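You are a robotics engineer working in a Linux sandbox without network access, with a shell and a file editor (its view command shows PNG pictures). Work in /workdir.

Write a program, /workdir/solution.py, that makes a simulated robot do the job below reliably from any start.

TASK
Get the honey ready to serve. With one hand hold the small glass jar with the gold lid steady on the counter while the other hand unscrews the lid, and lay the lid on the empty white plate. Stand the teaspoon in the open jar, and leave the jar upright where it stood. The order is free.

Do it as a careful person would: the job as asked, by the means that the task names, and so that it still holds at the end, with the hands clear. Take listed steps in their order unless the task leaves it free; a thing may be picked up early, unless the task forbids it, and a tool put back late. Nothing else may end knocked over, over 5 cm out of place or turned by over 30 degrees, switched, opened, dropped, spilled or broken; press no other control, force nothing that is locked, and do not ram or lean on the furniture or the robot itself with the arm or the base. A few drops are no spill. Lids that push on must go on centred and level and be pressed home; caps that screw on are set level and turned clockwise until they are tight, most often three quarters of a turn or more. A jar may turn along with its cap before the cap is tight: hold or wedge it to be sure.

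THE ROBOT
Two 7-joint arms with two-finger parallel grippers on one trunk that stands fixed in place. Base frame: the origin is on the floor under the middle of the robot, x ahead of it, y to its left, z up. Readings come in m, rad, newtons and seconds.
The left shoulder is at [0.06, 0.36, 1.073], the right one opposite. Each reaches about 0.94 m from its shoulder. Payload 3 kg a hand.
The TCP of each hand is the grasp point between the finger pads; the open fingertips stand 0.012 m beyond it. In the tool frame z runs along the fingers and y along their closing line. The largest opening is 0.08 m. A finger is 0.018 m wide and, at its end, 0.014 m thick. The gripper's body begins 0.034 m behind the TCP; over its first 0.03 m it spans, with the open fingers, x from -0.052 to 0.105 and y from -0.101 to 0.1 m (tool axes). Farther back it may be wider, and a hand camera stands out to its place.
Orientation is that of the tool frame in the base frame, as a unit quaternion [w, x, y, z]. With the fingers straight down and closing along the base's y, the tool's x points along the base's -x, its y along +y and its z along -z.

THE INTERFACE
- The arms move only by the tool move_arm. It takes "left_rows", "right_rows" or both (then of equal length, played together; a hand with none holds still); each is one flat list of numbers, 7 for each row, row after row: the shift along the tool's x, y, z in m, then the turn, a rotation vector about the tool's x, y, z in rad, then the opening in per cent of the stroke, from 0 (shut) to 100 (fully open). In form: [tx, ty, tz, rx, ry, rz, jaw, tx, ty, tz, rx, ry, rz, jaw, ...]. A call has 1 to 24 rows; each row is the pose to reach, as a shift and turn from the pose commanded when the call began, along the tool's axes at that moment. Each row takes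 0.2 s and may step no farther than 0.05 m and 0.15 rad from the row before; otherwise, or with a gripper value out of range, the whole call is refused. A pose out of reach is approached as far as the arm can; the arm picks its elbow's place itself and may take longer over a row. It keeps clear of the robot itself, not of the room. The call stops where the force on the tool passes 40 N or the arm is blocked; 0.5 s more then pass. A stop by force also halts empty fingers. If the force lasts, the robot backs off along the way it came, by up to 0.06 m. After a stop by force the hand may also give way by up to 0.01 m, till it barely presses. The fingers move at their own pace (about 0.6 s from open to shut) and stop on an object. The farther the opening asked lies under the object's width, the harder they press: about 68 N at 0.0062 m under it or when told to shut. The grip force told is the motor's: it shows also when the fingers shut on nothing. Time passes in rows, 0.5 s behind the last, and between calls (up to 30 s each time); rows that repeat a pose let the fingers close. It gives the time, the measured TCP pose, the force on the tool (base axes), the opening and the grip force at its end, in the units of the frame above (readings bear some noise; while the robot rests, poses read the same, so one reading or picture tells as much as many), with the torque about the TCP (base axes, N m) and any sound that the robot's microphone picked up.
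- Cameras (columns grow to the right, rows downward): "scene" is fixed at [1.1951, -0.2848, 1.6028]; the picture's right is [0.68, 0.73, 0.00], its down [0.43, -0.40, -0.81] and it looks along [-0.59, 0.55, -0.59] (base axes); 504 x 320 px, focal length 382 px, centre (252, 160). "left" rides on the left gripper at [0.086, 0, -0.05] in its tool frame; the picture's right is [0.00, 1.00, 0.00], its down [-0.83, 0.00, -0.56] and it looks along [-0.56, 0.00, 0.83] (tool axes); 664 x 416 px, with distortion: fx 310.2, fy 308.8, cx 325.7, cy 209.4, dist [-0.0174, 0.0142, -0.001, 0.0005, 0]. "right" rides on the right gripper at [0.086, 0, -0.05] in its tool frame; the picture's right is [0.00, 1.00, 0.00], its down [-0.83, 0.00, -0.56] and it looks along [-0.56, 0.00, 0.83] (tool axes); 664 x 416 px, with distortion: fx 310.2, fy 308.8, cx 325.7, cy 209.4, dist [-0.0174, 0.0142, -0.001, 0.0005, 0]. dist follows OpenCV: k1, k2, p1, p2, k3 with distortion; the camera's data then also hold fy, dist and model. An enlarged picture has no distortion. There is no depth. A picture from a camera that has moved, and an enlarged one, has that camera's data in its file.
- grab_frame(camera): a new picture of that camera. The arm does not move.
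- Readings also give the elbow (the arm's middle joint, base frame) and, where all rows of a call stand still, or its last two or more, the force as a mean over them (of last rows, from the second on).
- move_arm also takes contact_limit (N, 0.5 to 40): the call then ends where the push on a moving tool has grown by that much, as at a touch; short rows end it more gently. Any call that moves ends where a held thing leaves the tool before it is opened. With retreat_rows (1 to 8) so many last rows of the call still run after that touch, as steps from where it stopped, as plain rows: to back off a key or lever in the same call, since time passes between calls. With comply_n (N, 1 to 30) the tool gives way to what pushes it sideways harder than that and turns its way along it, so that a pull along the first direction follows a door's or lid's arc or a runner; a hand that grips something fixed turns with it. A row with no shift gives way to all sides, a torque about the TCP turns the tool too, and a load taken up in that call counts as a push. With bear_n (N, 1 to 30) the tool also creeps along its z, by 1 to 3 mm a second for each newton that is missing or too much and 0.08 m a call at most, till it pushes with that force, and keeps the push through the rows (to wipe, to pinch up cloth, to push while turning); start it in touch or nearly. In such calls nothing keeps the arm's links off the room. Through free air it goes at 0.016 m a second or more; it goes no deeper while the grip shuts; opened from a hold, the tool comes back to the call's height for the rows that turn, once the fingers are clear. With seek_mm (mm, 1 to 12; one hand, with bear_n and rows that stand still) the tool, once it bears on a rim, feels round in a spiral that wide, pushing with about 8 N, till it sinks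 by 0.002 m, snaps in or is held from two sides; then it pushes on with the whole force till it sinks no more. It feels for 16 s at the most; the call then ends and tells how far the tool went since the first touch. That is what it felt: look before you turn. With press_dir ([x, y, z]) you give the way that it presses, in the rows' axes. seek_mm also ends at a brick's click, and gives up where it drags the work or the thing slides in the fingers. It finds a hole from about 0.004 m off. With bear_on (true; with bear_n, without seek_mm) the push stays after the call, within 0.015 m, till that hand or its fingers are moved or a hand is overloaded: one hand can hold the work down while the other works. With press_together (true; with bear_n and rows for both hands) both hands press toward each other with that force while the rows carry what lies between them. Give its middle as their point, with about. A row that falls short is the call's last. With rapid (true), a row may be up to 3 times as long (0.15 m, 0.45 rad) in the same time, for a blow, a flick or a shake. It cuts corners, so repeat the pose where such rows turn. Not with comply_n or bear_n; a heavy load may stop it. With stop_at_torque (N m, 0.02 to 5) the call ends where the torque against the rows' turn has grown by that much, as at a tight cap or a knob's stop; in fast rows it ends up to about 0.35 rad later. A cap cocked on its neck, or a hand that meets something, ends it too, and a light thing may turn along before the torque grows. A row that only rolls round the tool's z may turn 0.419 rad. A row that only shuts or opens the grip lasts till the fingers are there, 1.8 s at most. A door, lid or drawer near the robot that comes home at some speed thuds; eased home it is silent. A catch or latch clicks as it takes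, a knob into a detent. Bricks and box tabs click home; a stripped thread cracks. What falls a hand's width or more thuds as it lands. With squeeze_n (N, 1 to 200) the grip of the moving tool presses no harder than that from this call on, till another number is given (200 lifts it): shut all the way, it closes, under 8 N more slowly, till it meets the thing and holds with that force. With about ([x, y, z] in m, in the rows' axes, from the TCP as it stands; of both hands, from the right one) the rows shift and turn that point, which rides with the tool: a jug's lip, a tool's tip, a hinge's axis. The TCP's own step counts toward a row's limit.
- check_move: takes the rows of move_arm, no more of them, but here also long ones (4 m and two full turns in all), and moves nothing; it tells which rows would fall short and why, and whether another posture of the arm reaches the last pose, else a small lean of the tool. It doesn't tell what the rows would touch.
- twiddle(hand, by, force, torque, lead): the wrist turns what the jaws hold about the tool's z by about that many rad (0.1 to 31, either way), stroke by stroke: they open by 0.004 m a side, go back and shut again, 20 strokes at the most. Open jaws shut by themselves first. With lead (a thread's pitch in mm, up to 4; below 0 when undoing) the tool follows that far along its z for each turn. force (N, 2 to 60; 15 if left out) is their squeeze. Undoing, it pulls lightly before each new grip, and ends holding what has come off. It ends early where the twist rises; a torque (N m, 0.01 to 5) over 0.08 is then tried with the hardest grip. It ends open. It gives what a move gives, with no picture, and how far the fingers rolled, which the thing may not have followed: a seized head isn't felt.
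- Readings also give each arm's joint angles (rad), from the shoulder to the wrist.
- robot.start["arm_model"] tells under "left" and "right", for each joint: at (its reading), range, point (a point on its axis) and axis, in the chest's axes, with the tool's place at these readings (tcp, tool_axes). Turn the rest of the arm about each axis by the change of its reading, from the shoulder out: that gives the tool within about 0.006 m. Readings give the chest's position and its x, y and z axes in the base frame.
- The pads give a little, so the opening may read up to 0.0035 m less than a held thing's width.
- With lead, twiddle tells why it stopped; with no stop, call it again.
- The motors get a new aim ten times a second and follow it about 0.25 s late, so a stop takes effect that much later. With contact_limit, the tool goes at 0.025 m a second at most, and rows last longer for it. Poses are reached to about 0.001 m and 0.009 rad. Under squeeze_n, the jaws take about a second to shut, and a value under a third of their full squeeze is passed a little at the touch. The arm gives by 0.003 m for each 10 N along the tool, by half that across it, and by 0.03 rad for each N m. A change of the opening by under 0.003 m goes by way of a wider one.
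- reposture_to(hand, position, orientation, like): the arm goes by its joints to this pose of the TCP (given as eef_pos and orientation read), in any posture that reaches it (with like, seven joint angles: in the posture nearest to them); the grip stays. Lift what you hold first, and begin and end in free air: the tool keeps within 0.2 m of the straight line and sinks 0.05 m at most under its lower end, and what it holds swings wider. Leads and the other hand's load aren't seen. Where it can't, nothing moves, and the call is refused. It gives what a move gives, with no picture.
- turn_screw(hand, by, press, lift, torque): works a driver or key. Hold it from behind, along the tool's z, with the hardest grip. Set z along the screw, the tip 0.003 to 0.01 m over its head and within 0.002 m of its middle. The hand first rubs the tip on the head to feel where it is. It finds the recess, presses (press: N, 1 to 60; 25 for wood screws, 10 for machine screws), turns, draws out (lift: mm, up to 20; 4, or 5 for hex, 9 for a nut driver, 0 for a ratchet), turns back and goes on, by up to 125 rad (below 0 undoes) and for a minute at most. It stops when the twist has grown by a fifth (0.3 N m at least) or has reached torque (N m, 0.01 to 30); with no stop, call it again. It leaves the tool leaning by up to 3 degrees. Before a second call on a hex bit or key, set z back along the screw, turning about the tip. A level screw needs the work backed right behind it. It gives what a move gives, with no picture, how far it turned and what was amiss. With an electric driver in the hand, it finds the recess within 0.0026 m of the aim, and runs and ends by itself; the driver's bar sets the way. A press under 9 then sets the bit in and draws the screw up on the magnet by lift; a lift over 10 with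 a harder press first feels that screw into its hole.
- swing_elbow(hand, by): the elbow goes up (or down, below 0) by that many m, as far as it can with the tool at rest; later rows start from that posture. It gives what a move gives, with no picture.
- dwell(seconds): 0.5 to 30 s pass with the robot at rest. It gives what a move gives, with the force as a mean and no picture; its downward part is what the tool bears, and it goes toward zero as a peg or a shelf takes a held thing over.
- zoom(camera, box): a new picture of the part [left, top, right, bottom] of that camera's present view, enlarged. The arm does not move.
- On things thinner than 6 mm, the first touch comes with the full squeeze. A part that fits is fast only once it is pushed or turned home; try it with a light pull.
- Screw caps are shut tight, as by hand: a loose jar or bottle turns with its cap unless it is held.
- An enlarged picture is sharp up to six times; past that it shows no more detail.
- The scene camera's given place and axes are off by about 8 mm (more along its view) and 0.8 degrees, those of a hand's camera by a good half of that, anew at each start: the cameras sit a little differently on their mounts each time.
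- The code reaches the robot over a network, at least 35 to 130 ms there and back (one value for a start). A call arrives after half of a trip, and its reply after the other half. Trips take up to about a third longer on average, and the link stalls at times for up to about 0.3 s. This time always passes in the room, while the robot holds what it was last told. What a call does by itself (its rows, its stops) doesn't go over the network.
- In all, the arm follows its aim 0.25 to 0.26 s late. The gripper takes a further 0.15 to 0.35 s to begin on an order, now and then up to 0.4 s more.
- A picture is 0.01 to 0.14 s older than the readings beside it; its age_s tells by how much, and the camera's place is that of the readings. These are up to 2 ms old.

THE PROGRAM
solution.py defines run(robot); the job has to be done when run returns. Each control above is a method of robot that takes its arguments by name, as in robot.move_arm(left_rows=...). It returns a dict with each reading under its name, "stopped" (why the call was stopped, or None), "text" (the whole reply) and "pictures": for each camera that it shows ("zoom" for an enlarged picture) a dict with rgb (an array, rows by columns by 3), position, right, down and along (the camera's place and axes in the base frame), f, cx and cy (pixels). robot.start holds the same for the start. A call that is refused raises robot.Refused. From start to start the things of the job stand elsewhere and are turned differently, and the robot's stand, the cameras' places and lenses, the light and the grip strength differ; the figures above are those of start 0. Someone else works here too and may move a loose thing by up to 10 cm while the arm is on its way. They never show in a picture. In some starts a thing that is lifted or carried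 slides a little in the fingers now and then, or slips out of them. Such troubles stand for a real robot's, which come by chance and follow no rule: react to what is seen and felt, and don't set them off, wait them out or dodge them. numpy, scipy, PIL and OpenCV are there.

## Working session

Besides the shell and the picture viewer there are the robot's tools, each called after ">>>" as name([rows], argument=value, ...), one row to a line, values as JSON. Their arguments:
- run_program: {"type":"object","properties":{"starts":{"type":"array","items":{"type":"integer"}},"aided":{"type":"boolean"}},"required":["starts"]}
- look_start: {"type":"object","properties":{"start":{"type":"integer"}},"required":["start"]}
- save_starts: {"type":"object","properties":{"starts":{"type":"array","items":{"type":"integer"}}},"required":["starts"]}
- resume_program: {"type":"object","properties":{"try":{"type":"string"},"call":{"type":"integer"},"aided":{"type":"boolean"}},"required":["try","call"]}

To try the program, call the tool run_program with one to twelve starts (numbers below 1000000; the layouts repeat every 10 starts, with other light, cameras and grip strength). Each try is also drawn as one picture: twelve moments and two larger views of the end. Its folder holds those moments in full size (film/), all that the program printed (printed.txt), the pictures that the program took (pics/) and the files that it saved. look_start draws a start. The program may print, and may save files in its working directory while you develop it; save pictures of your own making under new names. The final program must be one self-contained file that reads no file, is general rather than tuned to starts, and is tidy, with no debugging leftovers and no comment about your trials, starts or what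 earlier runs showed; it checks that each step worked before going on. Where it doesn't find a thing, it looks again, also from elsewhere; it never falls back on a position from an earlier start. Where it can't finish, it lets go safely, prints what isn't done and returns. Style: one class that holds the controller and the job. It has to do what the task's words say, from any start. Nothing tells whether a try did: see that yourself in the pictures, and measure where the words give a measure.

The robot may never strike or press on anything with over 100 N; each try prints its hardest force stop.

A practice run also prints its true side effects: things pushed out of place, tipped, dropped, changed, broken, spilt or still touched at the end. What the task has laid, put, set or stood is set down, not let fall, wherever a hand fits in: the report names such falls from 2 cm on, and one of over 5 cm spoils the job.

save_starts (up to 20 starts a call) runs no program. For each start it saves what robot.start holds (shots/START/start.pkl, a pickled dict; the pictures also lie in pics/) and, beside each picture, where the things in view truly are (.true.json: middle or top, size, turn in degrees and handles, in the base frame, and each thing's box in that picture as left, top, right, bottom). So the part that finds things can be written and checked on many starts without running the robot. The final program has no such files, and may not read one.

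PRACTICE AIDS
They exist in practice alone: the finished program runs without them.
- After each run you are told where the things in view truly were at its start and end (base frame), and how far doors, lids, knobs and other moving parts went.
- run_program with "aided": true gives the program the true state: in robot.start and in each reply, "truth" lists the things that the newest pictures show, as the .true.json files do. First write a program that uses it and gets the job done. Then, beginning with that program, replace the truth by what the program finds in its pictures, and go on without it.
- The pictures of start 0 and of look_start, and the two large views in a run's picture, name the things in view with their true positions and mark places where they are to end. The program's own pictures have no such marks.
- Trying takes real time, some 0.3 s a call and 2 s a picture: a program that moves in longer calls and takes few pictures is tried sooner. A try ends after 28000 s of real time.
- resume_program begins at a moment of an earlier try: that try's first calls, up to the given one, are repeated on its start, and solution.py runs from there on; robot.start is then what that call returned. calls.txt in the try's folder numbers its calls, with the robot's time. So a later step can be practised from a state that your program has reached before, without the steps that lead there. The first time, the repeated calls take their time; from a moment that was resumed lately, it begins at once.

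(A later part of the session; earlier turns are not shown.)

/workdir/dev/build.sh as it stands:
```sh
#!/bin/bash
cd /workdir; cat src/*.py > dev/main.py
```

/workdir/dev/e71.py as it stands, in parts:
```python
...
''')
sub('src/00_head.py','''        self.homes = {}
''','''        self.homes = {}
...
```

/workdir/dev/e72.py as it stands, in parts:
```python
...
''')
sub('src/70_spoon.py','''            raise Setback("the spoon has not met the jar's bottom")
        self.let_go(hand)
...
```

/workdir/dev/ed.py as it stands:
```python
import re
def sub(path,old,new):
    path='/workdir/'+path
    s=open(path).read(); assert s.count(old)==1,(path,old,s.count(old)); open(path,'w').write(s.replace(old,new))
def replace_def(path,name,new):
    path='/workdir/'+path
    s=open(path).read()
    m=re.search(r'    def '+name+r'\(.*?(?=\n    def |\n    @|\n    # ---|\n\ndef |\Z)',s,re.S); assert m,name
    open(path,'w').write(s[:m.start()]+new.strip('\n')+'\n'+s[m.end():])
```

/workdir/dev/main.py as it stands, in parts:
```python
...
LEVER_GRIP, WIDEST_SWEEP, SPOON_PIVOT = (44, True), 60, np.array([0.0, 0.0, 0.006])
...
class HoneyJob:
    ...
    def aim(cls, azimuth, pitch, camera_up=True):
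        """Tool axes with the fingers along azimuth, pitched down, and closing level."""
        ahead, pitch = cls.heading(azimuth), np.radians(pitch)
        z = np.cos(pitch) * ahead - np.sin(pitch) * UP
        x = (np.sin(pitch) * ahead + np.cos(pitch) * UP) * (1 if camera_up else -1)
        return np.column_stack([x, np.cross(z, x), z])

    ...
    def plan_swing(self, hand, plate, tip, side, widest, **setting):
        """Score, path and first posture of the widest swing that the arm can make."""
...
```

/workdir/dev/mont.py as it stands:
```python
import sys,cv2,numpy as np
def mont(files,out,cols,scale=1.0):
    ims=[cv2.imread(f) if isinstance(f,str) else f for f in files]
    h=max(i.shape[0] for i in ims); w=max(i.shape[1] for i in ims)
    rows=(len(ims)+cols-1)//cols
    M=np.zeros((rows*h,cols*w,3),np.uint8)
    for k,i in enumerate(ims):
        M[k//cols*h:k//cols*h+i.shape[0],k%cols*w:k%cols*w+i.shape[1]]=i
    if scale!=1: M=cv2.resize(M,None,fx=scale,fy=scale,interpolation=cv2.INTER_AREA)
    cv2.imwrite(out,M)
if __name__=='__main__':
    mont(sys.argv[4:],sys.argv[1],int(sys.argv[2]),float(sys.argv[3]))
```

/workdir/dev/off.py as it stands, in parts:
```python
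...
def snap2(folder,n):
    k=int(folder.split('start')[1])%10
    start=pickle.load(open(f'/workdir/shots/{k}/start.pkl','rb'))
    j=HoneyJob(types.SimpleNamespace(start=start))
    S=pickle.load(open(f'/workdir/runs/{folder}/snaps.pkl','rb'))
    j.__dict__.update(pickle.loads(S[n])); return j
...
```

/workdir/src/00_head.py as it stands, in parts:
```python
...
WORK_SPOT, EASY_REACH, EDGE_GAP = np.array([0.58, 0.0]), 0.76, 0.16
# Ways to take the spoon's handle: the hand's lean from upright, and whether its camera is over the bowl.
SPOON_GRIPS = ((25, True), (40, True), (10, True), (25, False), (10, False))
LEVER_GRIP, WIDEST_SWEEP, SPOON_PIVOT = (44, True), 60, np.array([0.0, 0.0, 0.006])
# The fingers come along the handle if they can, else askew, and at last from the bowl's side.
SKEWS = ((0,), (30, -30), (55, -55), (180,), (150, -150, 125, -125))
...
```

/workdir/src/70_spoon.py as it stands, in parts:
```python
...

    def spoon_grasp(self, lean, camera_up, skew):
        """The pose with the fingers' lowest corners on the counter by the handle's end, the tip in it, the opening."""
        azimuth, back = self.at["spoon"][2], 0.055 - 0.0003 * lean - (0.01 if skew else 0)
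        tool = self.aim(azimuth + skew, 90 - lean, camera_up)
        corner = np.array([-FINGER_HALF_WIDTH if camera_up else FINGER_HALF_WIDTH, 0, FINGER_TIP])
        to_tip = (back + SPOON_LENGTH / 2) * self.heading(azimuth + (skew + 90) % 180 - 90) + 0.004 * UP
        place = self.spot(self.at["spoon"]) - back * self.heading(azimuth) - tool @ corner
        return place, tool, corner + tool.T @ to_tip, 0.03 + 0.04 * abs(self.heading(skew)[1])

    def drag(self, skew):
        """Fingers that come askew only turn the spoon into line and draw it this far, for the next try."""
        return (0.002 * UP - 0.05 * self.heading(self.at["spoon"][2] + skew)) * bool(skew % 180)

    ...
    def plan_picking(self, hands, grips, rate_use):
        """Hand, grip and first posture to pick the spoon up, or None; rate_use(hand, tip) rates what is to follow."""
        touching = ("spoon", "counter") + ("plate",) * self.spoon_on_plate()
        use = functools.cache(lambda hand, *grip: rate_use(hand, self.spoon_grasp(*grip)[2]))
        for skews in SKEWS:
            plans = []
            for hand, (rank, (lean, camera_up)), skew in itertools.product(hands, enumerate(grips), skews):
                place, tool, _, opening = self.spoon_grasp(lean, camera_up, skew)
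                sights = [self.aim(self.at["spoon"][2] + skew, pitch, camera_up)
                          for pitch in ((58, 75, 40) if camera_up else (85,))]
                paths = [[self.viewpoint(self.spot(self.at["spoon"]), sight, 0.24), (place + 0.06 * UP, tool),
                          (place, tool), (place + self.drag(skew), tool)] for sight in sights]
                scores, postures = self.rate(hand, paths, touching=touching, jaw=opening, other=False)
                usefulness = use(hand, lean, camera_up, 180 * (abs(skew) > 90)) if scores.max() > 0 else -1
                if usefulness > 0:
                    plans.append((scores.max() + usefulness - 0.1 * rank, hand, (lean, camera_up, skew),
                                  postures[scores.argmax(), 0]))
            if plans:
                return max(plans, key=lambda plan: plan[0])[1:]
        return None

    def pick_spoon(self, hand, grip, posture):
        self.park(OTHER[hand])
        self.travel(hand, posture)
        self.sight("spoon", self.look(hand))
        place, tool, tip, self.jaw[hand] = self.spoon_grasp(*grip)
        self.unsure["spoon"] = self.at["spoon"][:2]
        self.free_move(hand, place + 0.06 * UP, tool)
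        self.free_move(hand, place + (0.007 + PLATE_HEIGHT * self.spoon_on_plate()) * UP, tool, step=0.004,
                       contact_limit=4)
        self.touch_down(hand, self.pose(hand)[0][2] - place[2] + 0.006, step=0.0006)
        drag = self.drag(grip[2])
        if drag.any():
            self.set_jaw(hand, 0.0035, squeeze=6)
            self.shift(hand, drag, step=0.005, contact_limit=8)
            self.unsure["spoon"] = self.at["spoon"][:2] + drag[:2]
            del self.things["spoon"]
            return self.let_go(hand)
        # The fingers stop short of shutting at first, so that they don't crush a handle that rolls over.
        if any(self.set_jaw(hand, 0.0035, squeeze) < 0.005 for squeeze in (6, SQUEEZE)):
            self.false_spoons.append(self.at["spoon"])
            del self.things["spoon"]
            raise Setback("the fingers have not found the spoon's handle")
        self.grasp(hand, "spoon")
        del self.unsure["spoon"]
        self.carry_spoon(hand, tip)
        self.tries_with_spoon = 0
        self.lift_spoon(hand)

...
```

```bash
cd /workdir && cat > dev/t73.py <<'E'
import re,glob
for f in sorted(glob.glob('/workdir/runs/0[5-9]*/log.txt')):
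    L=open(f).read().split('\n'); out=[]; tip=None; plan=None
    for i,l in enumerate(L):
        m=re.search(r'held_tip.*true centre \(([-\d.]+), ([\d.]+)\) y ([-\d.e]+)',l)
        if m: tip=m.groups()
        m=re.search(r'plan_swing [-\d.]+ \[(.*)\] turned (-?\d+)',l)
        if m: plan=m.groups()
        if '== pick_spoon' in l: out.append('  pick')
        if 'SETBACK' in l and 'slipped' in l and 'held thing left' not in ''.join(x for x in L[i-5:i] if "limit': 6" in x): out.append('  slipped elsewhere')
        if "'contact_limit': 6}" in l and plan:
            w=re.search(r' w ([\d.]+)',l).group(1); T=re.search(r' T \[(.*?)\]',l).group(1)
            out.append(f"  {l.split(']')[0]} {plan} tip {tip} w {w} T {T} {'LOST' if 'left the tool' in l else 'stop' if 'stopped' in l else ''}")
    if any('tip' in o for o in out): print(f.split('/')[-2]); print('\n'.join(out))
E
python dev/t73.py | awk '/^0/{r=$0} /LOST/{print r, $0}'; python dev/t73.py | grep -c "tip"; python dev/t73.py | sed -n '/^059/,$p' | cut -c1-140
```

```text
069_start132   [104 182s ('48. 15. 38.', '-25') tip ('36.9', '0.049', '0.0015') w 0.0 T -0.03, 0.02, -0.02 LOST
070_start412   [103 198s ('38. 25. 38.', '-7') tip ('32.1', '0.0517', '0.0036') w 0.0 T -0.02, 0.05, 0.02 LOST
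94
059_start122
  pick
  slipped elsewhere
  pick
  pick
  slipped elsewhere
  pick
  [143 278s ('28. 35. 32.', '0') tip ('36.4', '0.0456', '0.0009') w 0.0068 T 0.06, -0.31, -0.15 
  [161 302s ('52. 15. 38.', '-17') tip ('33.2', '0.0415', '0.0009') w 0.0068 T 0.08, -0.28, 0.05 
  [178 325s ('43. 35. 35.', '11') tip ('32.9', '0.0352', '-0.0002') w 0.0064 T 0.05, -0.23, -0.05 
  [196 350s ('48. 15. 42.', '-14') tip ('33.5', '0.0351', '0.0003') w 0.0063 T 0.04, -0.23, 0.06 
  [213 374s ('52. 35. 42.', '17') tip ('33.4', '0.0319', '0.0003') w 0.0063 T 0.12, -0.22, -0.03 
  [230 396s ('53. 15. 42.', '-18') tip ('32.6', '0.0322', '0.0007') w 0.0063 T 0.06, -0.2, 0.06 
  [246 418s ('49. 15. 42.', '15') tip ('33.9', '0.0319', '0.0001') w 0.0063 T -0.05, -0.25, -0.11 
  [263 440s ('49. 15. 42.', '-15') tip ('34.3', '0.0315', '0.0006') w 0.0063 T 0.08, -0.18, 0.08 
  [280 463s ('46. 25. 42.', '13') tip ('34.2', '0.0314', '0.0002') w 0.0063 T 0.0, -0.25, -0.06 
  pick
059_start132
  pick
  [83 156s ('28. 35. 32.', '0') tip ('35.6', '0.0451', '0.0002') w 0.0068 T 0.07, -0.33, -0.12 
  [101 179s ('48. 15. 38.', '-26') tip ('35.4', '0.0452', '0.001') w 0.007 T 0.07, -0.29, 0.12 
  [118 201s ('40. 25. 38.', '9') tip ('36.5', '0.0448', '0.0012') w 0.007 T 0.0, -0.37, -0.06 
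  [135 222s ('53. 15. 42.', '-18') tip ('35.8', '0.0446', '0.0004') w 0.007 T 0.08, -0.26, 0.06 
  [152 245s ('60. 25. 42.', '23') tip ('37.3', '0.0438', '0.0007') w 0.007 T 0.02, -0.25, -0.02 
  [169 267s ('51. 15. 42.', '-16') tip ('37.4', '0.0435', '0.0013') w 0.007 T 0.08, -0.24, 0.11 
  [186 289s ('57. 35. 42.', '21') tip ('38.7', '0.0427', '0.0008') w 0.007 T 0.04, -0.31, -0.1 
  [203 310s ('31. 15. 42.', '-18') tip ('38.8', '0.0431', '0.001') w 0.0069 T 0.13, -0.22, 0.12 
  pick
059_start142
  pick
  slipped elsewhere
  slipped elsewhere
  pick
  [109 216s ('28. 35. 32.', '0') tip ('34.9', '0.0421', '0.0001') w 0.0071 T 0.04, -0.33, -0.13 
  [126 238s ('35. 25. 38.', '-21') tip ('34.2', '0.0411', '0.0001') w 0.0064 T 0.02, -0.18, 0.04 
  [143 259s ('28. 25. 35.', '0') tip ('30.5', '0.0333', '0.0004') w 0.0064 T 0.01, -0.23, -0.06 
  [160 282s ('57. 25. 42.', '-21') tip ('31.7', '0.0332', '0.0001') w 0.0067 T 0.03, -0.27, 0.01 
  [177 306s ('56. 35. 38.', '20') tip ('29.5', '0.031', '-0.0001') w 0.0059 T -0.05, -0.19, -0.11 
  [194 330s ('34. 15. 38.', '4') tip ('21.5', '0.0248', '0.0') w 0.0055 T -0.1, -0.19, -0.01 
  pick
  slipped elsewhere
  slipped elsewhere
  pick
  slipped elsewhere
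  pick
  slipped elsewhere
  pick
  pick
  pick
  pick
  slipped elsewhere
  pick
  pick
  slipped elsewhere
  pick
  [411 774s ('39. 15. 42.', '-8') tip ('37.2', '0.0467', '-0.0001') w 0.0082 T 0.07, -0.32, 0.03 
  [428 797s ('54. 15. 42.', '18') tip ('36.9', '0.0468', '-0.0004') w 0.008 T 0.03, -0.28, -0.02 
  [445 818s ('57. 15. 42.', '-21') tip ('36.8', '0.047', '0.0005') w 0.0084 T 0.08, -0.27, 0.12 
  [462 840s ('54. 25. 42.', '18') tip ('37.2', '0.0472', '-0.0001') w 0.0083 T -0.01, -0.28, -0.06 
  [479 861s ('32. 15. 42.', '-20') tip ('37.1', '0.0463', '0.0002') w 0.0083 T 0.08, -0.35, 0.08 
  pick
069_start132
  pick
  [86 160s ('28. 35. 32.', '0') tip ('37.0', '0.0495', '0.0007') w 0.0075 T 0.1, -0.35, -0.1 
  [104 182s ('48. 15. 38.', '-25') tip ('36.9', '0.049', '0.0015') w 0.0 T -0.03, 0.02, -0.02 LOST
069_start402
  pick
  [86 158s ('28. 35. 32.', '0') tip ('36.7', '0.0504', '-0.0009') w 0.0062 T 0.12, -0.32, -0.12 
  [103 180s ('48. 15. 38.', '-23') tip ('35.9', '0.0497', '0.0019') w 0.0074 T 0.08, -0.3, 0.05 
  [121 202s ('34. 15. 42.', '-4') tip ('42.7', '0.0483', '0.0021') w 0.0074 T 0.03, -0.3, 0.08 
  [138 223s ('54. 35. 35.', '19') tip ('44.4', '0.0473', '0.0013') w 0.0074 T 0.03, -0.27, -0.09 
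  [155 246s ('50. 15. 42.', '-16') tip ('45.3', '0.0469', '0.0019') w 0.0074 T 0.13, -0.32, 0.08 
  [172 267s ('42. 35. 42.', '10') tip ('48.4', '0.0457', '0.0018') w 0.0074 T 0.04, -0.21, -0.03 stop
  [193 293s ('42. 15. 42.', '10') tip ('48.2', '0.0455', '0.0011') w 0.0074 T -0.11, -0.25, -0.08 
  [209 313s ('30. 15. 42.', '1') tip ('46.6', '0.0456', '0.0017') w 0.0062 T -0.11, -0.36, 0.03 
  [225 334s ('34. 15. 42.', '-4') tip ('39.5', '0.0471', '0.0017') w 0.0072 T 0.09, -0.28, 0.09 
  pick
  [267 408s ('30. 35. 42.', '1') tip ('35.8', '0.0442', '0.0003') w 0.0067 T 0.02, -0.35, -0.11 
  [284 430s ('54. 15. 42.', '-18') tip ('34.3', '0.0438', '0.0013') w 0.007 T 0.01, -0.29, 0.04 
  [300 451s ('57. 15. 42.', '21') tip ('35.3', '0.0438', '0.0009') w 0.0071 T -0.1, -0.32, -0.1 
  [317 473s ('33. 15. 42.', '-20') tip ('35.5', '0.0436', '0.0006') w 0.0071 T 0.04, -0.21, 0.08 
  pick
070_start412
  pick
  [86 175s ('28. 35. 32.', '0') tip ('37.6', '0.0511', '-0.0006') w 0.0077 T 0.03, -0.26, -0.02 
  [103 198s ('38. 25. 38.', '-7') tip ('32.1', '0.0517', '0.0036') w 0.0 T -0.02, 0.05, 0.02 LOST
070_start422
  pick
  [87 169s ('28. 35. 32.', '0') tip ('36.4', '0.0496', '-0.0003') w 0.0071 T 0.1, -0.29, -0.05 
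  [104 192s ('44. 25. 38.', '-19') tip ('35.4', '0.0473', '-0.0001') w 0.0071 T 0.15, -0.28, 0.09 
  [121 214s ('48. 35. 35.', '14') tip ('35.4', '0.0425', '-0.0002') w 0.007 T 0.05, -0.31, -0.08 
  [138 238s ('59. 15. 42.', '-22') tip ('33.8', '0.04', '-0.0001') w 0.0065 T 0.15, -0.17, 0.14 
  [155 260s ('55. 25. 42.', '19') tip ('34.7', '0.0399', '0.0005') w 0.0065 T -0.03, -0.3, -0.1 
  [172 282s ('36. 15. 42.', '-6') tip ('31.4', '0.0332', '0.0005') w 0.0065 T 0.04, -0.15, 0.03 
  [189 304s ('57. 15. 42.', '21') tip ('30.5', '0.0336', '0.001') w 0.0065 T -0.14, -0.22, -0.09 
  [206 326s ('37. 15. 42.', '7') tip ('25.2', '0.0281', '0.0003') w 0.0056 T -0.12, -0.2, -0.05 
  [222 348s ('27. 35. 42.', '-4') tip ('23.9', '0.0253', '-0.0001') w 0.0058 T 0.04, 0.04, 0.01 stop
  [239 369s ('34. 25. 42.', '-4') tip ('22.3', '0.0251', '-0.0001') w 0.0058 T 0.06, 0.15, -0.01 stop
  pick
  [281 450s ('34. 15. 42.', '-4') tip ('33.7', '0.0461', '0.0') w 0.0074 T 0.05, -0.28, 0.07 
  [296 470s ('49. 35. 42.', '15') tip ('36.2', '0.0448', '0.0004') w 0.0071 T 0.01, -0.26, -0.06 
  pick
070_start432
  pick
  [85 163s ('28. 25. 32.', '0') tip ('33.8', '0.0427', '0.0') w 0.0073 T 0.03, -0.25, -0.07 
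  [102 186s ('55. 15. 38.', '-19') tip ('34.0', '0.0427', '0.0014') w 0.0072 T 0.02, -0.32, 0.06 
  [120 212s ('58. 35. 35.', '22') tip ('32.9', '0.0394', '0.0003') w 0.0065 T 0.07, -0.22, -0.05 
  [137 236s ('44. 15. 42.', '-11') tip ('30.0', '0.0358', '-0.0001') w 0.0067 T 0.07, -0.26, 0.03 
  [154 260s ('56. 35. 42.', '20') tip ('28.1', '0.0301', '0.0002') w 0.0063 T 0.05, -0.26, -0.07 
  [172 286s ('51. 15. 42.', '-16') tip ('25.0', '0.0276', '-0.0004') w 0.006 T -0.08, -0.18, -0.04 
  [189 309s ('60. 15. 42.', '24') tip ('26.6', '0.0277', '0.0002') w 0.0058 T -0.14, -0.24, -0.1 
  [206 334s ('31. 15. 42.', '-2') tip ('21.6', '0.0247', '-0.0002') w 0.0057 T -0.04, -0.18, 0.04 
  [221 356s ('38. 15. 42.', '23') tip ('16.7', '0.0202', '0.0002') w 0.0055 T -0.07, -0.21, -0.04 
  pick
```

```bash
cd /workdir && cat > dev/t74.py <<'E'
import re,glob,numpy as np
rows=[]
for f in sorted(glob.glob('/workdir/runs/0[5-9]*/log.txt')):
    L=open(f).read().split('\n'); grip=None; cur=None
    for i,l in enumerate(L):
        m=re.search(r"== pick_spoon \['(\w+)', \((\d+), (\w+), (-?\d+)",l)
        if m: grip=m.groups(); cur=None; continue
        m=re.search(r'find_spoon 1 -> \[(.*?)\] score.*err mm \[(.*?)\]',l)
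        if m and grip:
            p=np.array(m.group(1).split(),float); e=np.array(m.group(2).split(),float); a=np.radians(p[2])
            cur=[f.split('/')[-2],grip,e@[np.cos(a),np.sin(a)],e@[-np.sin(a),np.cos(a)],None,None]; rows.append(cur); grip=None
        m=re.search(r'held_tip.*true centre \(([-\d.]+), ([\d.]+)\)',l)
        if m and cur and cur[4] is None: cur[4]=float(m.group(2))
for g in sorted({r[1][1:3] for r in rows}):
    R=[r for r in rows if r[1][1:3]==g and abs(r[2])<15]
    al=np.array([r[2] for r in R]); ac=np.array([r[3] for r in R]); d=np.array([r[4] for r in R if r[4]])
    print(g,len(R),'along %.1f +- %.1f'%(al.mean(),al.std()),'across %.1f +- %.1f'%(ac.mean(),ac.std()),'dist',np.percentile(d,[0,25,50,75,100]).round(4) if len(d) else None)
for r in rows:
    if r[1][1]=='44': print(r[0],'%.1f %.1f'%(r[2],r[3]),r[4])
E
python dev/t74.py | tail -70
```

```text
056_start112 -2.2 0.9 None
056_start112 -2.8 0.4 None
056_start62 -2.6 -1.8 None
056_start62 -1.6 -0.2 None
056_start62 -8.1 -0.8 None
056_start62 -4.9 -0.2 None
056_start62 -2.9 0.7 0.0451
056_start72 -4.2 -0.7 0.0489
056_start72 -3.4 -0.7 0.0473
056_start82 -4.2 -0.7 0.0454
056_start82 -3.1 -0.2 None
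057_start112 -5.8 0.5 None
057_start112 -3.2 -0.2 None
057_start112 -6.6 0.7 None
057_start112 -3.5 0.8 None
057_start112 -2.1 0.6 None
057_start112 -6.4 0.6 None
057_start112 -10.3 0.3 None
057_start112 -2.6 -1.0 None
057_start112 1.0 -0.3 None
057_start112 1.5 -0.4 None
057_start112 -3.6 -0.3 None
057_start112 0.0 1.7 None
057_start112 -1.0 1.0 0.0456
057_start112 3.0 0.1 None
057_start112 -2.5 1.6 0.0433
057_start112 -0.1 -0.3 0.0444
057_start112 -4.0 -0.9 0.0452
057_start112 -3.1 2.1 0.0418
057_start122 -4.2 -0.7 None
057_start82 -4.2 -0.6 0.0481
057_start82 -7.0 -0.7 None
057_start82 -5.3 -0.5 None
057_start82 -0.4 -2.0 None
057_start82 -3.3 -0.5 0.0468
057_start82 0.2 -2.0 0.0443
057_start82 -0.4 -0.7 None
057_start82 -3.6 1.0 0.0412
057_start82 -3.7 -1.4 None
057_start82 2.2 -0.9 None
057_start82 -2.1 -0.3 0.0466
057_start82 -4.3 -0.7 None
057_start82 -2.1 -0.3 None
057_start82 -3.7 1.5 None
057_start82 -2.2 -1.3 None
057_start82 2.6 -0.1 0.0415
057_start82 -1.6 0.5 0.0451
059_start122 -5.8 0.5 None
059_start122 -1.2 -0.6 None
059_start122 -0.2 -2.6 None
059_start122 -2.5 -0.0 0.0456
059_start132 -1.4 -0.2 0.0451
059_start142 -4.2 -0.4 None
059_start142 1.7 -0.6 0.0421
059_start142 -5.3 0.8 None
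059_start142 -4.0 -0.3 None
059_start142 -0.1 -1.5 None
059_start142 1.2 -2.8 None
059_start142 -2.6 0.1 None
059_start142 -2.0 -1.3 None
059_start142 -2.3 -0.3 None
059_start142 -4.5 0.7 None
059_start142 -2.4 0.4 0.0467
069_start132 -5.8 0.5 0.0495
069_start402 -4.2 -0.7 0.0504
069_start402 -1.5 -1.7 0.0442
070_start412 -7.0 -1.1 0.0511
070_start422 -4.2 -0.6 0.0496
070_start422 -2.8 -0.3 0.0461
070_start432 -4.2 -0.6 0.0427
```

```bash
cd /workdir && python dev/t74.py | grep "^(" ; grep -A14 "== pick_spoon" runs/070_start432/log.txt | head -30 | cut -c1-200
```

```text
('10', 'False') 1 along -1.1 +- 0.0 across 2.8 +- 0.0 dist None
('10', 'True') 20 along -1.2 +- 1.8 across 0.5 +- 1.1 dist [0.0414 0.0467 0.0474 0.0485 0.049 ]
('25', 'True') 81 along -1.8 +- 2.3 across -0.1 +- 1.1 dist [0.0325 0.0436 0.0453 0.048  0.0527]
('40', 'True') 10 along -0.1 +- 2.1 across -1.1 +- 1.5 dist [0.0355 0.0383 0.0412 0.0454 0.0496]
('44', 'True') 113 along -2.9 +- 2.6 across -0.2 +- 1.0 dist [0.038  0.0446 0.046  0.0481 0.0511]
[61 120s] == pick_spoon ['left', (44, True, 0)] 
[62 123s] reposture_to left {} p [0.7182 0.016  1.0939] F [-0.3, -0.3, 0.3] T [0.03, -0.02, -0.01] w 0.0804 clr [0.178 0.063] 
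[63 124s] reposture_to left {} p [ 0.6504 -0.0384  1.0763] F [-0.2, 0.1, 0.7] T [-0.03, -0.01, -0.01] w 0.0804 clr [0.197 0.096] 
[65 126s]     find_spoon 1 -> [  0.674  -0.068 307.   ] score 3.99 err mm [-3.  3.]
[66 129s] move_arm left {} p [ 0.6497 -0.0341  1.0008] F [0.2, 0.4, 0.1] T [-0.01, 0.02, 0.02] w 0.0295 clr [0.112 0.052] 
[67 132s] move_arm left {'contact_limit': 4} p [ 0.6458 -0.0322  0.9456] F [0.5, -0.4, -0.2] T [-0.02, -0.02, -0.01] w 0.0295 clr [ 0.055 -0.001] 
[68 136s] move_arm left {'contact_limit': 2.5} p [ 0.6463 -0.0324  0.94  ] F [-0.1, -0.4, -0.3] T [0.0, 0.0, -0.01] w 0.0295 clr [ 0.049 -0.002] ['stopped in row 14 (left hand): the force on the tool 
[69 139s] move_arm left {'squeeze_n': 6} p [ 0.647  -0.032   0.9401] F [0.8, 0.2, -0.3] T [-0.02, 0.01, -0.03] w 0.0084 clr [ 0.05  -0.009] 
[70 140s] move_arm left {'squeeze_n': 60} p [ 0.647  -0.032   0.9401] F [0.0, 0.2, 0.1] T [-0.02, 0.01, 0.0] w 0.0075 clr [ 0.05  -0.009] 
[71 142s] move_arm left {'squeeze_n': 60} p [ 0.647  -0.0319  0.9401] F [1.0, -0.2, 0.2] T [0.01, 0.0, -0.02] w 0.0074 clr [ 0.05  -0.009] 
[71 142s] == lift_spoon ['left'] 
[72 145s] move_arm left {} p [ 0.6889 -0.0302  1.0003] F [0.4, -0.2, -0.2] T [0.02, 0.02, 0.02] w 0.0074 clr [0.111 0.023] 
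[72 145s]    TRUTH teaspoon [ 0.719 -0.07   0.992] -54.0 1
[72 145s] == swing_plate [] 
[72 145s]     plan_swing 2.78 [28. 25. 32.] turned 0
--
[333 571s] == pick_spoon ['left', (25, True, 0)] 
[334 574s] reposture_to left {} p [0.8481 0.23   1.0874] F [0.5, 0.9, -0.2] T [0.03, 0.0, 0.04] w 0.0799 clr [0.181 0.11 ] 
[335 576s] reposture_to left {} p [0.6622 0.1997 1.0803] F [-0.6, -0.4, -0.6] T [-0.02, -0.01, -0.01] w 0.0799 clr [0.232 0.134] 
[337 577s]     find_spoon 1 -> [0.6575 0.2    0.    ] score 4.27 err mm [-1.5  0. ]
[338 580s] move_arm left {} p [0.6123 0.2007 0.9988] F [0.0, -0.1, 0.5] T [0.02, 0.02, 0.01] w 0.0305 clr [0.149 0.05 ] 
[339 583s] move_arm left {'contact_limit': 4} p [0.6135 0.2008 0.9482] F [-0.6, 0.3, 0.2] T [-0.02, 0.0, 0.02] w 0.0305 clr [0.1   0.003] 
[340 587s] move_arm left {'contact_limit': 2.5} p [0.6138 0.1999 0.94  ] F [0.0, 0.2, 0.7] T [-0.03, 0.03, -0.01] w 0.0301 clr [ 0.091 -0.001] ['stopped in row 15 (left hand): the force on the tool ch
[341 590s] move_arm left {'squeeze_n': 6} p [0.6131 0.1993 0.9401] F [0.8, -0.7, 0.7] T [0.01, 0.01, 0.01] w 0.0076 clr [ 0.092 -0.009] 
[342 592s] move_arm left {'squeeze_n': 60} p [0.6131 0.1993 0.9401] F [-0.5, -0.4, -0.4] T [0.01, 0.0, 0.01] w 0.0074 clr [ 0.092 -0.009] 
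[343 593s] move_arm left {'squeeze_n': 60} p [0.6131 0.1993 0.9401] F [0.1, 0.2, 1.2] T [0.0, 0.02, 0.03] w 0.0074 clr [ 0.092 -0.009] 
[343 593s] == lift_spoon ['left'] 
[344 597s] move_arm left {} p [0.6897 0.1999 1.0006] F [-0.2, 0.1, -0.2] T [0.01, 0.06, -0.01] w 0.0074 clr [0.162 0.05 ] 
[344 597s]    TRUTH teaspoon [0.734 0.2   0.991] 0.0 3
[344 597s] == stand_spoon [] 
```

```bash
cd /workdir/dev && cat > t75.py <<'E'
from off import *
for folder,n in (('070_start412',72),('070_start412',90)):
  j=snap2(folder,n); j.variety=0
  print(j.at['plate'],j.spoon_in_hand)
  for cut in (0,0.002,0.004,0.006,0.008,0.012):
    tip=j.spoon_in_hand-SPOON_PIVOT; tip=SPOON_PIVOT+tip*(1-cut/np.linalg.norm(tip))
    out=[]
    for side in (1,-1):
        for widest in (28,60):
            s,_,_=j.plan_swing('left',j.at['plate'],tip,side,widest,other=False); out.append((side,widest,round(float(s),2),np.round(j.debug).tolist()))
    print(cut,out)
E
python t75.py
```

```text
[1.112 0.196] [0.0742 0.     0.0868]
0 [(1, 28, 2.41, [28.0, 25.0, 32.0]), (1, 60, 2.01, [37.0, 25.0, 32.0]), (-1, 28, 2.41, [28.0, 15.0, 38.0]), (-1, 60, 2.07, [37.0, 15.0, 38.0])]
0.002 [(1, 28, 2.34, [28.0, 35.0, 32.0]), (1, 60, 1.92, [37.0, 25.0, 32.0]), (-1, 28, 2.36, [28.0, 15.0, 38.0]), (-1, 60, 1.98, [37.0, 15.0, 38.0])]
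0.004 [(1, 28, 2.01, [28.0, 35.0, 35.0]), (1, 60, 1.66, [37.0, 35.0, 32.0]), (-1, 28, 2.29, [28.0, 15.0, 38.0]), (-1, 60, 1.89, [37.0, 15.0, 38.0])]
0.006 [(1, 28, 1.95, [28.0, 35.0, 35.0]), (1, 60, 1.98, [27.0, 35.0, 35.0]), (-1, 28, 2.22, [28.0, 15.0, 38.0]), (-1, 60, 1.79, [37.0, 15.0, 38.0])]
0.008 [(1, 28, 1.86, [28.0, 35.0, 35.0]), (1, 60, 1.88, [27.0, 35.0, 35.0]), (-1, 28, 2.1, [28.0, 25.0, 38.0]), (-1, 60, 1.98, [27.0, 25.0, 38.0])]
0.012 [(1, 28, 1.94, [22.0, 35.0, 35.0]), (1, 60, 1.63, [27.0, 35.0, 35.0]), (-1, 28, 1.64, [28.0, 25.0, 42.0]), (-1, 60, 1.68, [27.0, 25.0, 42.0])]
[1.108 0.192] [0.0769 0.     0.0842]
0 [(1, 28, 2.46, [28.0, 35.0, 32.0]), (1, 60, 2.07, [37.0, 25.0, 32.0]), (-1, 28, 2.3, [28.0, 25.0, 42.0]), (-1, 60, 1.64, [48.0, 15.0, 38.0])]
0.002 [(1, 28, 2.4, [28.0, 35.0, 32.0]), (1, 60, 2.03, [37.0, 35.0, 32.0]), (-1, 28, 2.36, [28.0, 15.0, 38.0]), (-1, 60, 2.12, [37.0, 15.0, 38.0])]
0.004 [(1, 28, 2.15, [28.0, 35.0, 35.0]), (1, 60, 2.21, [27.0, 35.0, 35.0]), (-1, 28, 2.34, [28.0, 15.0, 38.0]), (-1, 60, 2.05, [37.0, 15.0, 38.0])]
0.006 [(1, 28, 2.08, [28.0, 35.0, 35.0]), (1, 60, 2.12, [27.0, 35.0, 35.0]), (-1, 28, 2.23, [28.0, 25.0, 38.0]), (-1, 60, 1.57, [37.0, 15.0, 42.0])]
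0.008 [(1, 28, 2.0, [28.0, 35.0, 35.0]), (1, 60, 2.07, [27.0, 35.0, 35.0]), (-1, 28, 2.06, [28.0, 25.0, 42.0]), (-1, 60, 2.07, [27.0, 25.0, 42.0])]
0.012 [(1, 28, 1.8, [28.0, 35.0, 35.0]), (1, 60, 1.86, [27.0, 35.0, 35.0]), (-1, 28, 1.86, [28.0, 25.0, 42.0]), (-1, 60, 1.91, [27.0, 25.0, 42.0])]
```

```bash
cd /workdir/dev && cat > e73.py <<'E'
from ed import *
sub('src/00_head.py','''# Ways to take the spoon's handle: the hand's lean from upright, and whether its camera is over the bowl.
SPOON_GRIPS = ((25, True), (40, True), (10, True), (25, False), (10, False))
LEVER_GRIP, WIDEST_SWEEP, SPOON_PIVOT = (44, True), 60, np.array([0.0, 0.0, 0.006])
''','''# Ways to take the spoon's handle: the hand's lean from upright, whether its camera is over the bowl, and how far
# behind the spoon's middle. To bear a load, the handle is taken well short of its rounded end.
SPOON_GRIPS = ((25, True, 0.0475), (40, True, 0.043), (10, True, 0.052), (25, False, 0.0475), (10, False, 0.052))
LEVER_GRIP, WIDEST_SWEEP, SPOON_PIVOT = (44, True, 0.036), 60, np.array([0.0, 0.0, 0.006])
''')
sub('src/70_spoon.py','''    def spoon_grasp(self, lean, camera_up, skew):''','''    def spoon_grasp(self, lean, camera_up, back, skew):''')
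sub('src/70_spoon.py','''        azimuth, back = self.at["spoon"][2], 0.055 - 0.0003 * lean - (0.01 if skew else 0)
''','''        azimuth, back = self.at["spoon"][2], max(back - 0.01, 0.032) if skew else back
''')
sub('src/70_spoon.py','''            for hand, (rank, (lean, camera_up)), skew in itertools.product(hands, enumerate(grips), skews):
                place, tool, _, opening = self.spoon_grasp(lean, camera_up, skew)
                sights = [self.aim(self.at["spoon"][2] + skew, pitch, camera_up)
                          for pitch in ((58, 75, 40) if camera_up else (85,))]
''','''            for hand, (rank, grip), skew in itertools.product(hands, enumerate(grips), skews):
                place, tool, _, opening = self.spoon_grasp(*grip, skew)
                sights = [self.aim(self.at["spoon"][2] + skew, pitch, grip[1])
                          for pitch in ((58, 75, 40) if grip[1] else (85,))]
''')
sub('src/70_spoon.py','''use(hand, lean, camera_up, 180 * (abs(skew) > 90))''','''use(hand, *grip, 180 * (abs(skew) > 90))''')
sub('src/70_spoon.py','''                    plans.append((scores.max() + usefulness - 0.1 * rank, hand, (lean, camera_up, skew),
''','''                    plans.append((scores.max() + usefulness - 0.1 * rank, hand, (*grip, skew),
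''')
sub('src/70_spoon.py','''self.drag(grip[2])''','''self.drag(grip[-1])''')
E
python e73.py && sh build.sh && sed -i 's/(\\d+), (\\w+), (-?\\d+)"/(\\d+), (\\w+), (-?[\\d.]+)"/' t74.py; cd ..; for s in 410 413 415 418; do echo $s; grep -B5 -A1 "SETBACK" runs/070_start$s/log.txt | grep "TRUTH tea\|SETB\|==" | cut -c1-150; grep "==.*\(pick_spoon\|carry_jar\|put_away\)" runs/070_start$s/log.txt; done; grep "TRUTH honey\|== " runs/070_start411/log.txt | grep -v locate| cut -c1-100
```

```text
410
[109 199s]    TRUTH teaspoon [0.715 0.025 0.99 ] 31.0 4
[109 199s] == stand_spoon [] 
[110 200s]    TRUTH teaspoon [0.759 0.106 0.935] 93.0 29
[110 200s] SETBACK stand_spoon the spoon has slipped out of the left hand
[110 200s] == recover [] 
[144 261s]    TRUTH teaspoon [0.586 0.195 1.112] -123.0 86
[145 265s]    TRUTH teaspoon [0.585 0.201 1.026] -130.0 99
[145 265s] SETBACK stand_spoon the spoon has slipped out of the right hand
[145 265s] == recover [] 
[99 174s] == pick_spoon ['left', (25, True, 0)] 
[117 210s] == pick_spoon ['right', (40, True, 0)] 
413
[106 202s] == lift_spoon ['right'] 
[107 205s]    TRUTH teaspoon [ 0.673 -0.307  0.932] -96.0 5
[107 205s] SETBACK lift_spoon the spoon has slipped out of the right hand
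[107 205s] SETBACK pick_spoon the spoon has slipped out of the right hand
[107 205s] SETBACK fetch_spoon the spoon has slipped out of the right hand
[107 205s] == recover [] 
[94 174s] == pick_spoon ['right', (25, True, 0)] 
[114 214s] == pick_spoon ['right', (25, True, 0)] 
415
[107 198s] == lift_spoon ['left'] 
[108 202s]    TRUTH teaspoon [0.646 0.023 0.932] -156.0 5
[108 202s] SETBACK lift_spoon the spoon has slipped out of the left hand
[108 202s] SETBACK pick_spoon the spoon has slipped out of the left hand
[108 202s] SETBACK fetch_spoon the spoon has slipped out of the left hand
[108 202s] == recover [] 
[97 174s] == pick_spoon ['left', (25, True, 0)] 
[115 212s] == pick_spoon ['left', (25, True, 0)] 
418
[109 199s]    TRUTH teaspoon [ 0.605 -0.303  1.03 ] 119.0 26
[110 200s]    TRUTH teaspoon [ 0.732 -0.144  1.05 ] 146.0 57
[111 202s]    TRUTH teaspoon [0.786 0.23  0.933] -135.0 7
[111 202s] SETBACK stand_spoon the spoon has slipped out of the right hand
[111 202s] == recover [] 
[97 172s] == pick_spoon ['right', (25, True, 0)] 
[122 221s] == carry_jar [] 
[140 266s] == pick_spoon ['left', (10, True, 0)] 
[179 335s] == carry_jar [] 
[0 0s]    TRUTH honey jar [0.809 0.253 0.973] 37.0 0
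[0 0s] == survey [] 
[9 4s] == tour [] 
[38 40s] == open_jar [] 
[38 40s] == carry_jar [] 
[40 62s] == take_jar ['left', np.int64(-60)] 
[50 78s]    TRUTH honey jar [0.808 0.254 0.98 ] 39.0 2
[51 88s]    TRUTH honey jar [0.657 0.084 0.976] 42.0 6
[54 91s]    TRUTH honey jar [0.652 0.08  0.975] 40.0 6
[55 93s]    TRUTH honey jar [0.647 0.086 0.973] 24.0 0
[60 100s] == open_jar [] 
[62 105s] == take_jar ['right', np.int64(90)] 
[78 129s] == unscrew ['left', np.float64(235.0), np.float64(305.0)] 
[96 178s] == lay_lid [] 
[107 196s] == release_jar [] 
[119 214s] == fetch_spoon [] 
[119 214s] == pick_spoon ['right', (25, True, 0)] 
[131 240s] == lift_spoon ['right'] 
[132 243s] == stand_spoon [] 
[135 248s] == post_watcher ['left', np.int64(105)] 
[138 254s] == aim_spoon ['right', np.int64(105)] 
[152 277s] == found_at_jar ['spoon'] 
[159 286s] == return_jar [] 
[159 286s] == carry_jar [] 
[159 286s] == take_jar ['left', np.int64(-45)] 
[172 306s]    TRUTH honey jar [0.646 0.085 0.993] 24.0 0
[173 316s]    TRUTH honey jar [0.809 0.252 0.995] 24.0 0
[175 321s]    TRUTH honey jar [0.809 0.252 0.973] 24.0 0
[182 331s] == inspect [] 
[191 338s] == wind_up [] 
[191 338s] == recover [] 
```

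```bash
cd /workdir && grep -A26 "== take_jar" runs/070_start411/log.txt | head -30 | cut -c1-220; echo; cat > dev/t76.py <<'E'
import re,glob
for f in sorted(glob.glob('/workdir/runs/0[5-9]*/log.txt')):
    L=open(f).read().split('\n'); on=False; out=[]
    for l in L:
        if '== carry_jar' in l: on=True; out=[]; continue
        if on and ('== locate' in l or '== recover' in l):
            on=False
            if out: print(f.split('/')[-2],' '.join(out))
        if on:
            m=re.search(r"move_arm \w+ (\{.*?\}) p \[(.*?)\] F \[(.*?)\] T \[(.*?)\] w ([\d.]+)",l)
            if m and ("squeeze_n': 60" in l or out): out.append('w%.1f'%(1000*float(m.group(5))))
            m=re.search(r'TRUTH honey jar \[(.*?)\] ([-\d.]+) (\d+)',l)
            if m and out: out.append('(z%.0f y%s t%s)'%(1000*(float(m.group(1).split()[2])-0.973),m.group(2)[:-2],m.group(3)))
E
python dev/t76.py > /tmp/carry.txt; wc -l /tmp/carry.txt; grep -E "t([2-9]|[1-9][0-9])\)|\(z([2-9]|1[0-6]) " /tmp/carry.txt | cut -c1-260; echo; head -8 /tmp/carry.txt | cut -c1-220
```

```text
[40 62s] == take_jar ['left', np.int64(-60)] 
[41 64s] reposture_to left {} p [0.5966 0.3086 1.1932] F [0.0, -0.5, -0.1] T [-0.01, -0.03, 0.01] w 0.08 clr [0.24  0.232] 
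[42 66s] reposture_to left {} p [0.7688 0.322  1.0833] F [0.1, -0.3, 0.4] T [0.0, -0.01, -0.01] w 0.08 clr [0.123 0.072] 
[44 67s]     find_lid 1 -> [0.8084 0.2524] score [0.91 0.65] err mm [-0.6 -0.6]
[45 69s] move_arm left {} p [0.7687 0.3204 0.9945] F [-0.4, -0.3, 0.5] T [0.0, 0.02, -0.03] w 0.08 clr [0.035 0.025] 
[47 70s]     find_lid 1 -> [0.8096 0.2508] score [0.92 0.61] err mm [ 0.6 -2.2]
[48 74s] move_arm left {'contact_limit': 5} p [0.8079 0.2533 0.9845] F [0.4, -0.3, -0.1] T [0.0, -0.02, -0.02] w 0.08 clr [0.035 0.   ] 
[49 76s] move_arm left {'squeeze_n': 60} p [0.808  0.2534 0.9846] F [-0.5, 0.8, -0.1] T [-0.01, 0.06, 0.02] w 0.0688 clr [ 0.035 -0.012] 
[50 78s] move_arm left {} p [0.8082 0.2535 1.0041] F [-0.4, -0.6, -2.2] T [-0.02, 0.02, 0.02] w 0.0668 clr [ 0.055 -0.012] 
[50 78s]    TRUTH honey jar [0.808 0.254 0.98 ] 39.0 2
[50 78s]    TRUTH lid [0.809 0.255 1.024] 39.0 2
[51 88s] move_arm left {'contact_limit': 4} p [0.6586 0.0825 1.0036] F [-0.6, -0.3, -2.2] T [0.03, -0.02, -0.01] w 0.0651 clr [0.053 0.034] 
[51 88s]    TRUTH honey jar [0.657 0.084 0.976] 42.0 6
[51 88s]    TRUTH lid [0.661 0.086 1.021] 42.0 6
[52 88s] move_arm left {'contact_limit': 4} p [0.6588 0.0832 1.0028] F [-0.1, 0.2, -2.1] T [0.0, -0.01, 0.01] w 0.0651 clr [0.052 0.033] 
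[52 88s]    TRUTH lid [0.662 0.087 1.02 ] 42.0 6
[53 89s] move_arm left {'contact_limit': 2.5} p [0.6588 0.083  1.0024] F [0.2, 0.5, 0.1] T [0.03, -0.03, 0.0] w 0.0651 clr [0.052 0.033] ['stopped in row 2 (left hand): the force on the tool changed by as much']
[54 91s] move_arm left {'squeeze_n': 200} p [0.6587 0.0829 1.0025] F [-0.6, -0.5, 0.5] T [0.0, -0.01, -0.01] w 0.0798 clr [0.052 0.033] 
[54 91s]    TRUTH honey jar [0.652 0.08  0.975] 40.0 6
[54 91s]    TRUTH lid [0.656 0.082 1.02 ] 40.0 6
[55 93s] move_arm left {} p [0.6213 0.1467 1.0124] F [-0.4, 1.3, 0.5] T [0.0, 0.0, -0.02] w 0.0798 clr [0.062 0.043] 
[55 93s]    TRUTH honey jar [0.647 0.086 0.973] 24.0 0
[55 93s]    TRUTH lid [0.647 0.086 1.017] 24.0 0
[56 95s] move_arm left {} p [0.6213 0.1471 1.0848] F [0.5, 0.0, 0.2] T [0.0, 0.02, -0.04] w 0.0798 clr [0.134 0.111] 
[56 95s] == locate [] ['jar']
[57 97s] reposture_to left {} p [0.6302 0.1029 1.127 ] F [0.5, 0.1, 0.3] T [0.04, 0.02, 0.01] w 0.0798 clr [0.186 0.142] 
[58 98s] reposture_to left {} p [0.659  0.1261 1.1544] F [0.4, -0.3, -0.3] T [-0.01, 0.0, -0.03] w 0.0798 clr [0.228 0.172] 
--
[62 105s] == take_jar ['right', np.int64(90)] 
[63 106s] reposture_to right {} p [ 0.5572 -0.179   1.19  ] F [1.0, 0.5, -0.2] T [-0.02, -0.01, 0.01] w 0.0799 clr [0.241 0.218] 

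80 /tmp/carry.txt
051_start62 w69.3 (z0 y-77 t0) w69.3 (z19 y-77 t0) w69.1 (z18 y-78 t2) w69.1 (z1 y-78 t1) w80.0 w80.0 w80.0
057_start122 w69.1 w69.1 (z20 y-74 t0) w69.3 (z19 y-71 t7) w69.3 (z18 y-71 t6) w69.3 (z2 y-71 t6) w80.1 (z1 y-71 t3) w80.1 (z0 y-71 t0) w80.1
059_start122 w67.6 w65.7 (z3 y-75 t0) w65.6 (z8 y-75 t0) w65.6 (z9 y-75 t0) w65.6 (z0 y-75 t0) w79.9 w79.9 w79.9
070_start411 w68.8 w66.8 (z7 y39 t2) w65.1 (z3 y42 t6) w65.1 w65.1 w79.8 (z2 y40 t6) w79.8 (z0 y24 t0) w79.8
070_start419 w69.3 w69.3 (z19 y115 t0) w69.3 (z20 y115 t2) w69.3 w69.3 (z1 y115 t1) w80.0 w80.0 w80.0
070_start432 w69.4 (z0 y-73 t0) w69.4 (z19 y-73 t0) w69.1 (z19 y-71 t3) w69.1 (z1 y-71 t3) w80.4 (z0 y-71 t0) w80.4 w80.4

050_start62 w69.1 w69.1 (z19 y-77 t0) w60.1 (z0 y-79 t0)
050_start62 w69.0 w69.0 (z20 y-79 t0) w69.0 (z20 y-79 t0) w69.0 (z0 y-79 t0) w80.0 w80.0 w80.0
050_start62 w68.0 w68.0 (z19 y-79 t0) w68.0 (z19 y-78 t0) w68.0 (z0 y-78 t0) w80.1 w80.1 w80.1
050_start62 w69.1 w69.1 (z19 y-78 t0) w69.1 (z18 y-78 t0) w69.1 (z0 y-78 t0) w79.9 w79.9 w79.9
050_start62 w67.9 w67.9 (z20 y-78 t0) w67.9 w67.9 (z0 y-78 t1) w79.7 (z0 y-78 t0) w79.7 w79.7
050_start62 w67.8 w67.8 (z19 y-78 t0) w67.8 w67.8 (z0 y-78 t0) w80.1 w80.1 w80.1
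050_start62 w68.0 w68.0 (z22 y-78 t0) w67.2 (z20 y-74 t0) w67.2 w67.2 (z0 y-74 t0) w79.7 w79.7 w79.7
051_start62 w69.3 (z0 y-77 t0) w69.3 (z19 y-77 t0) w69.1 (z18 y-78 t2) w69.1 (z1 y-78 t1) w80.0 w80.0 w80.0
```

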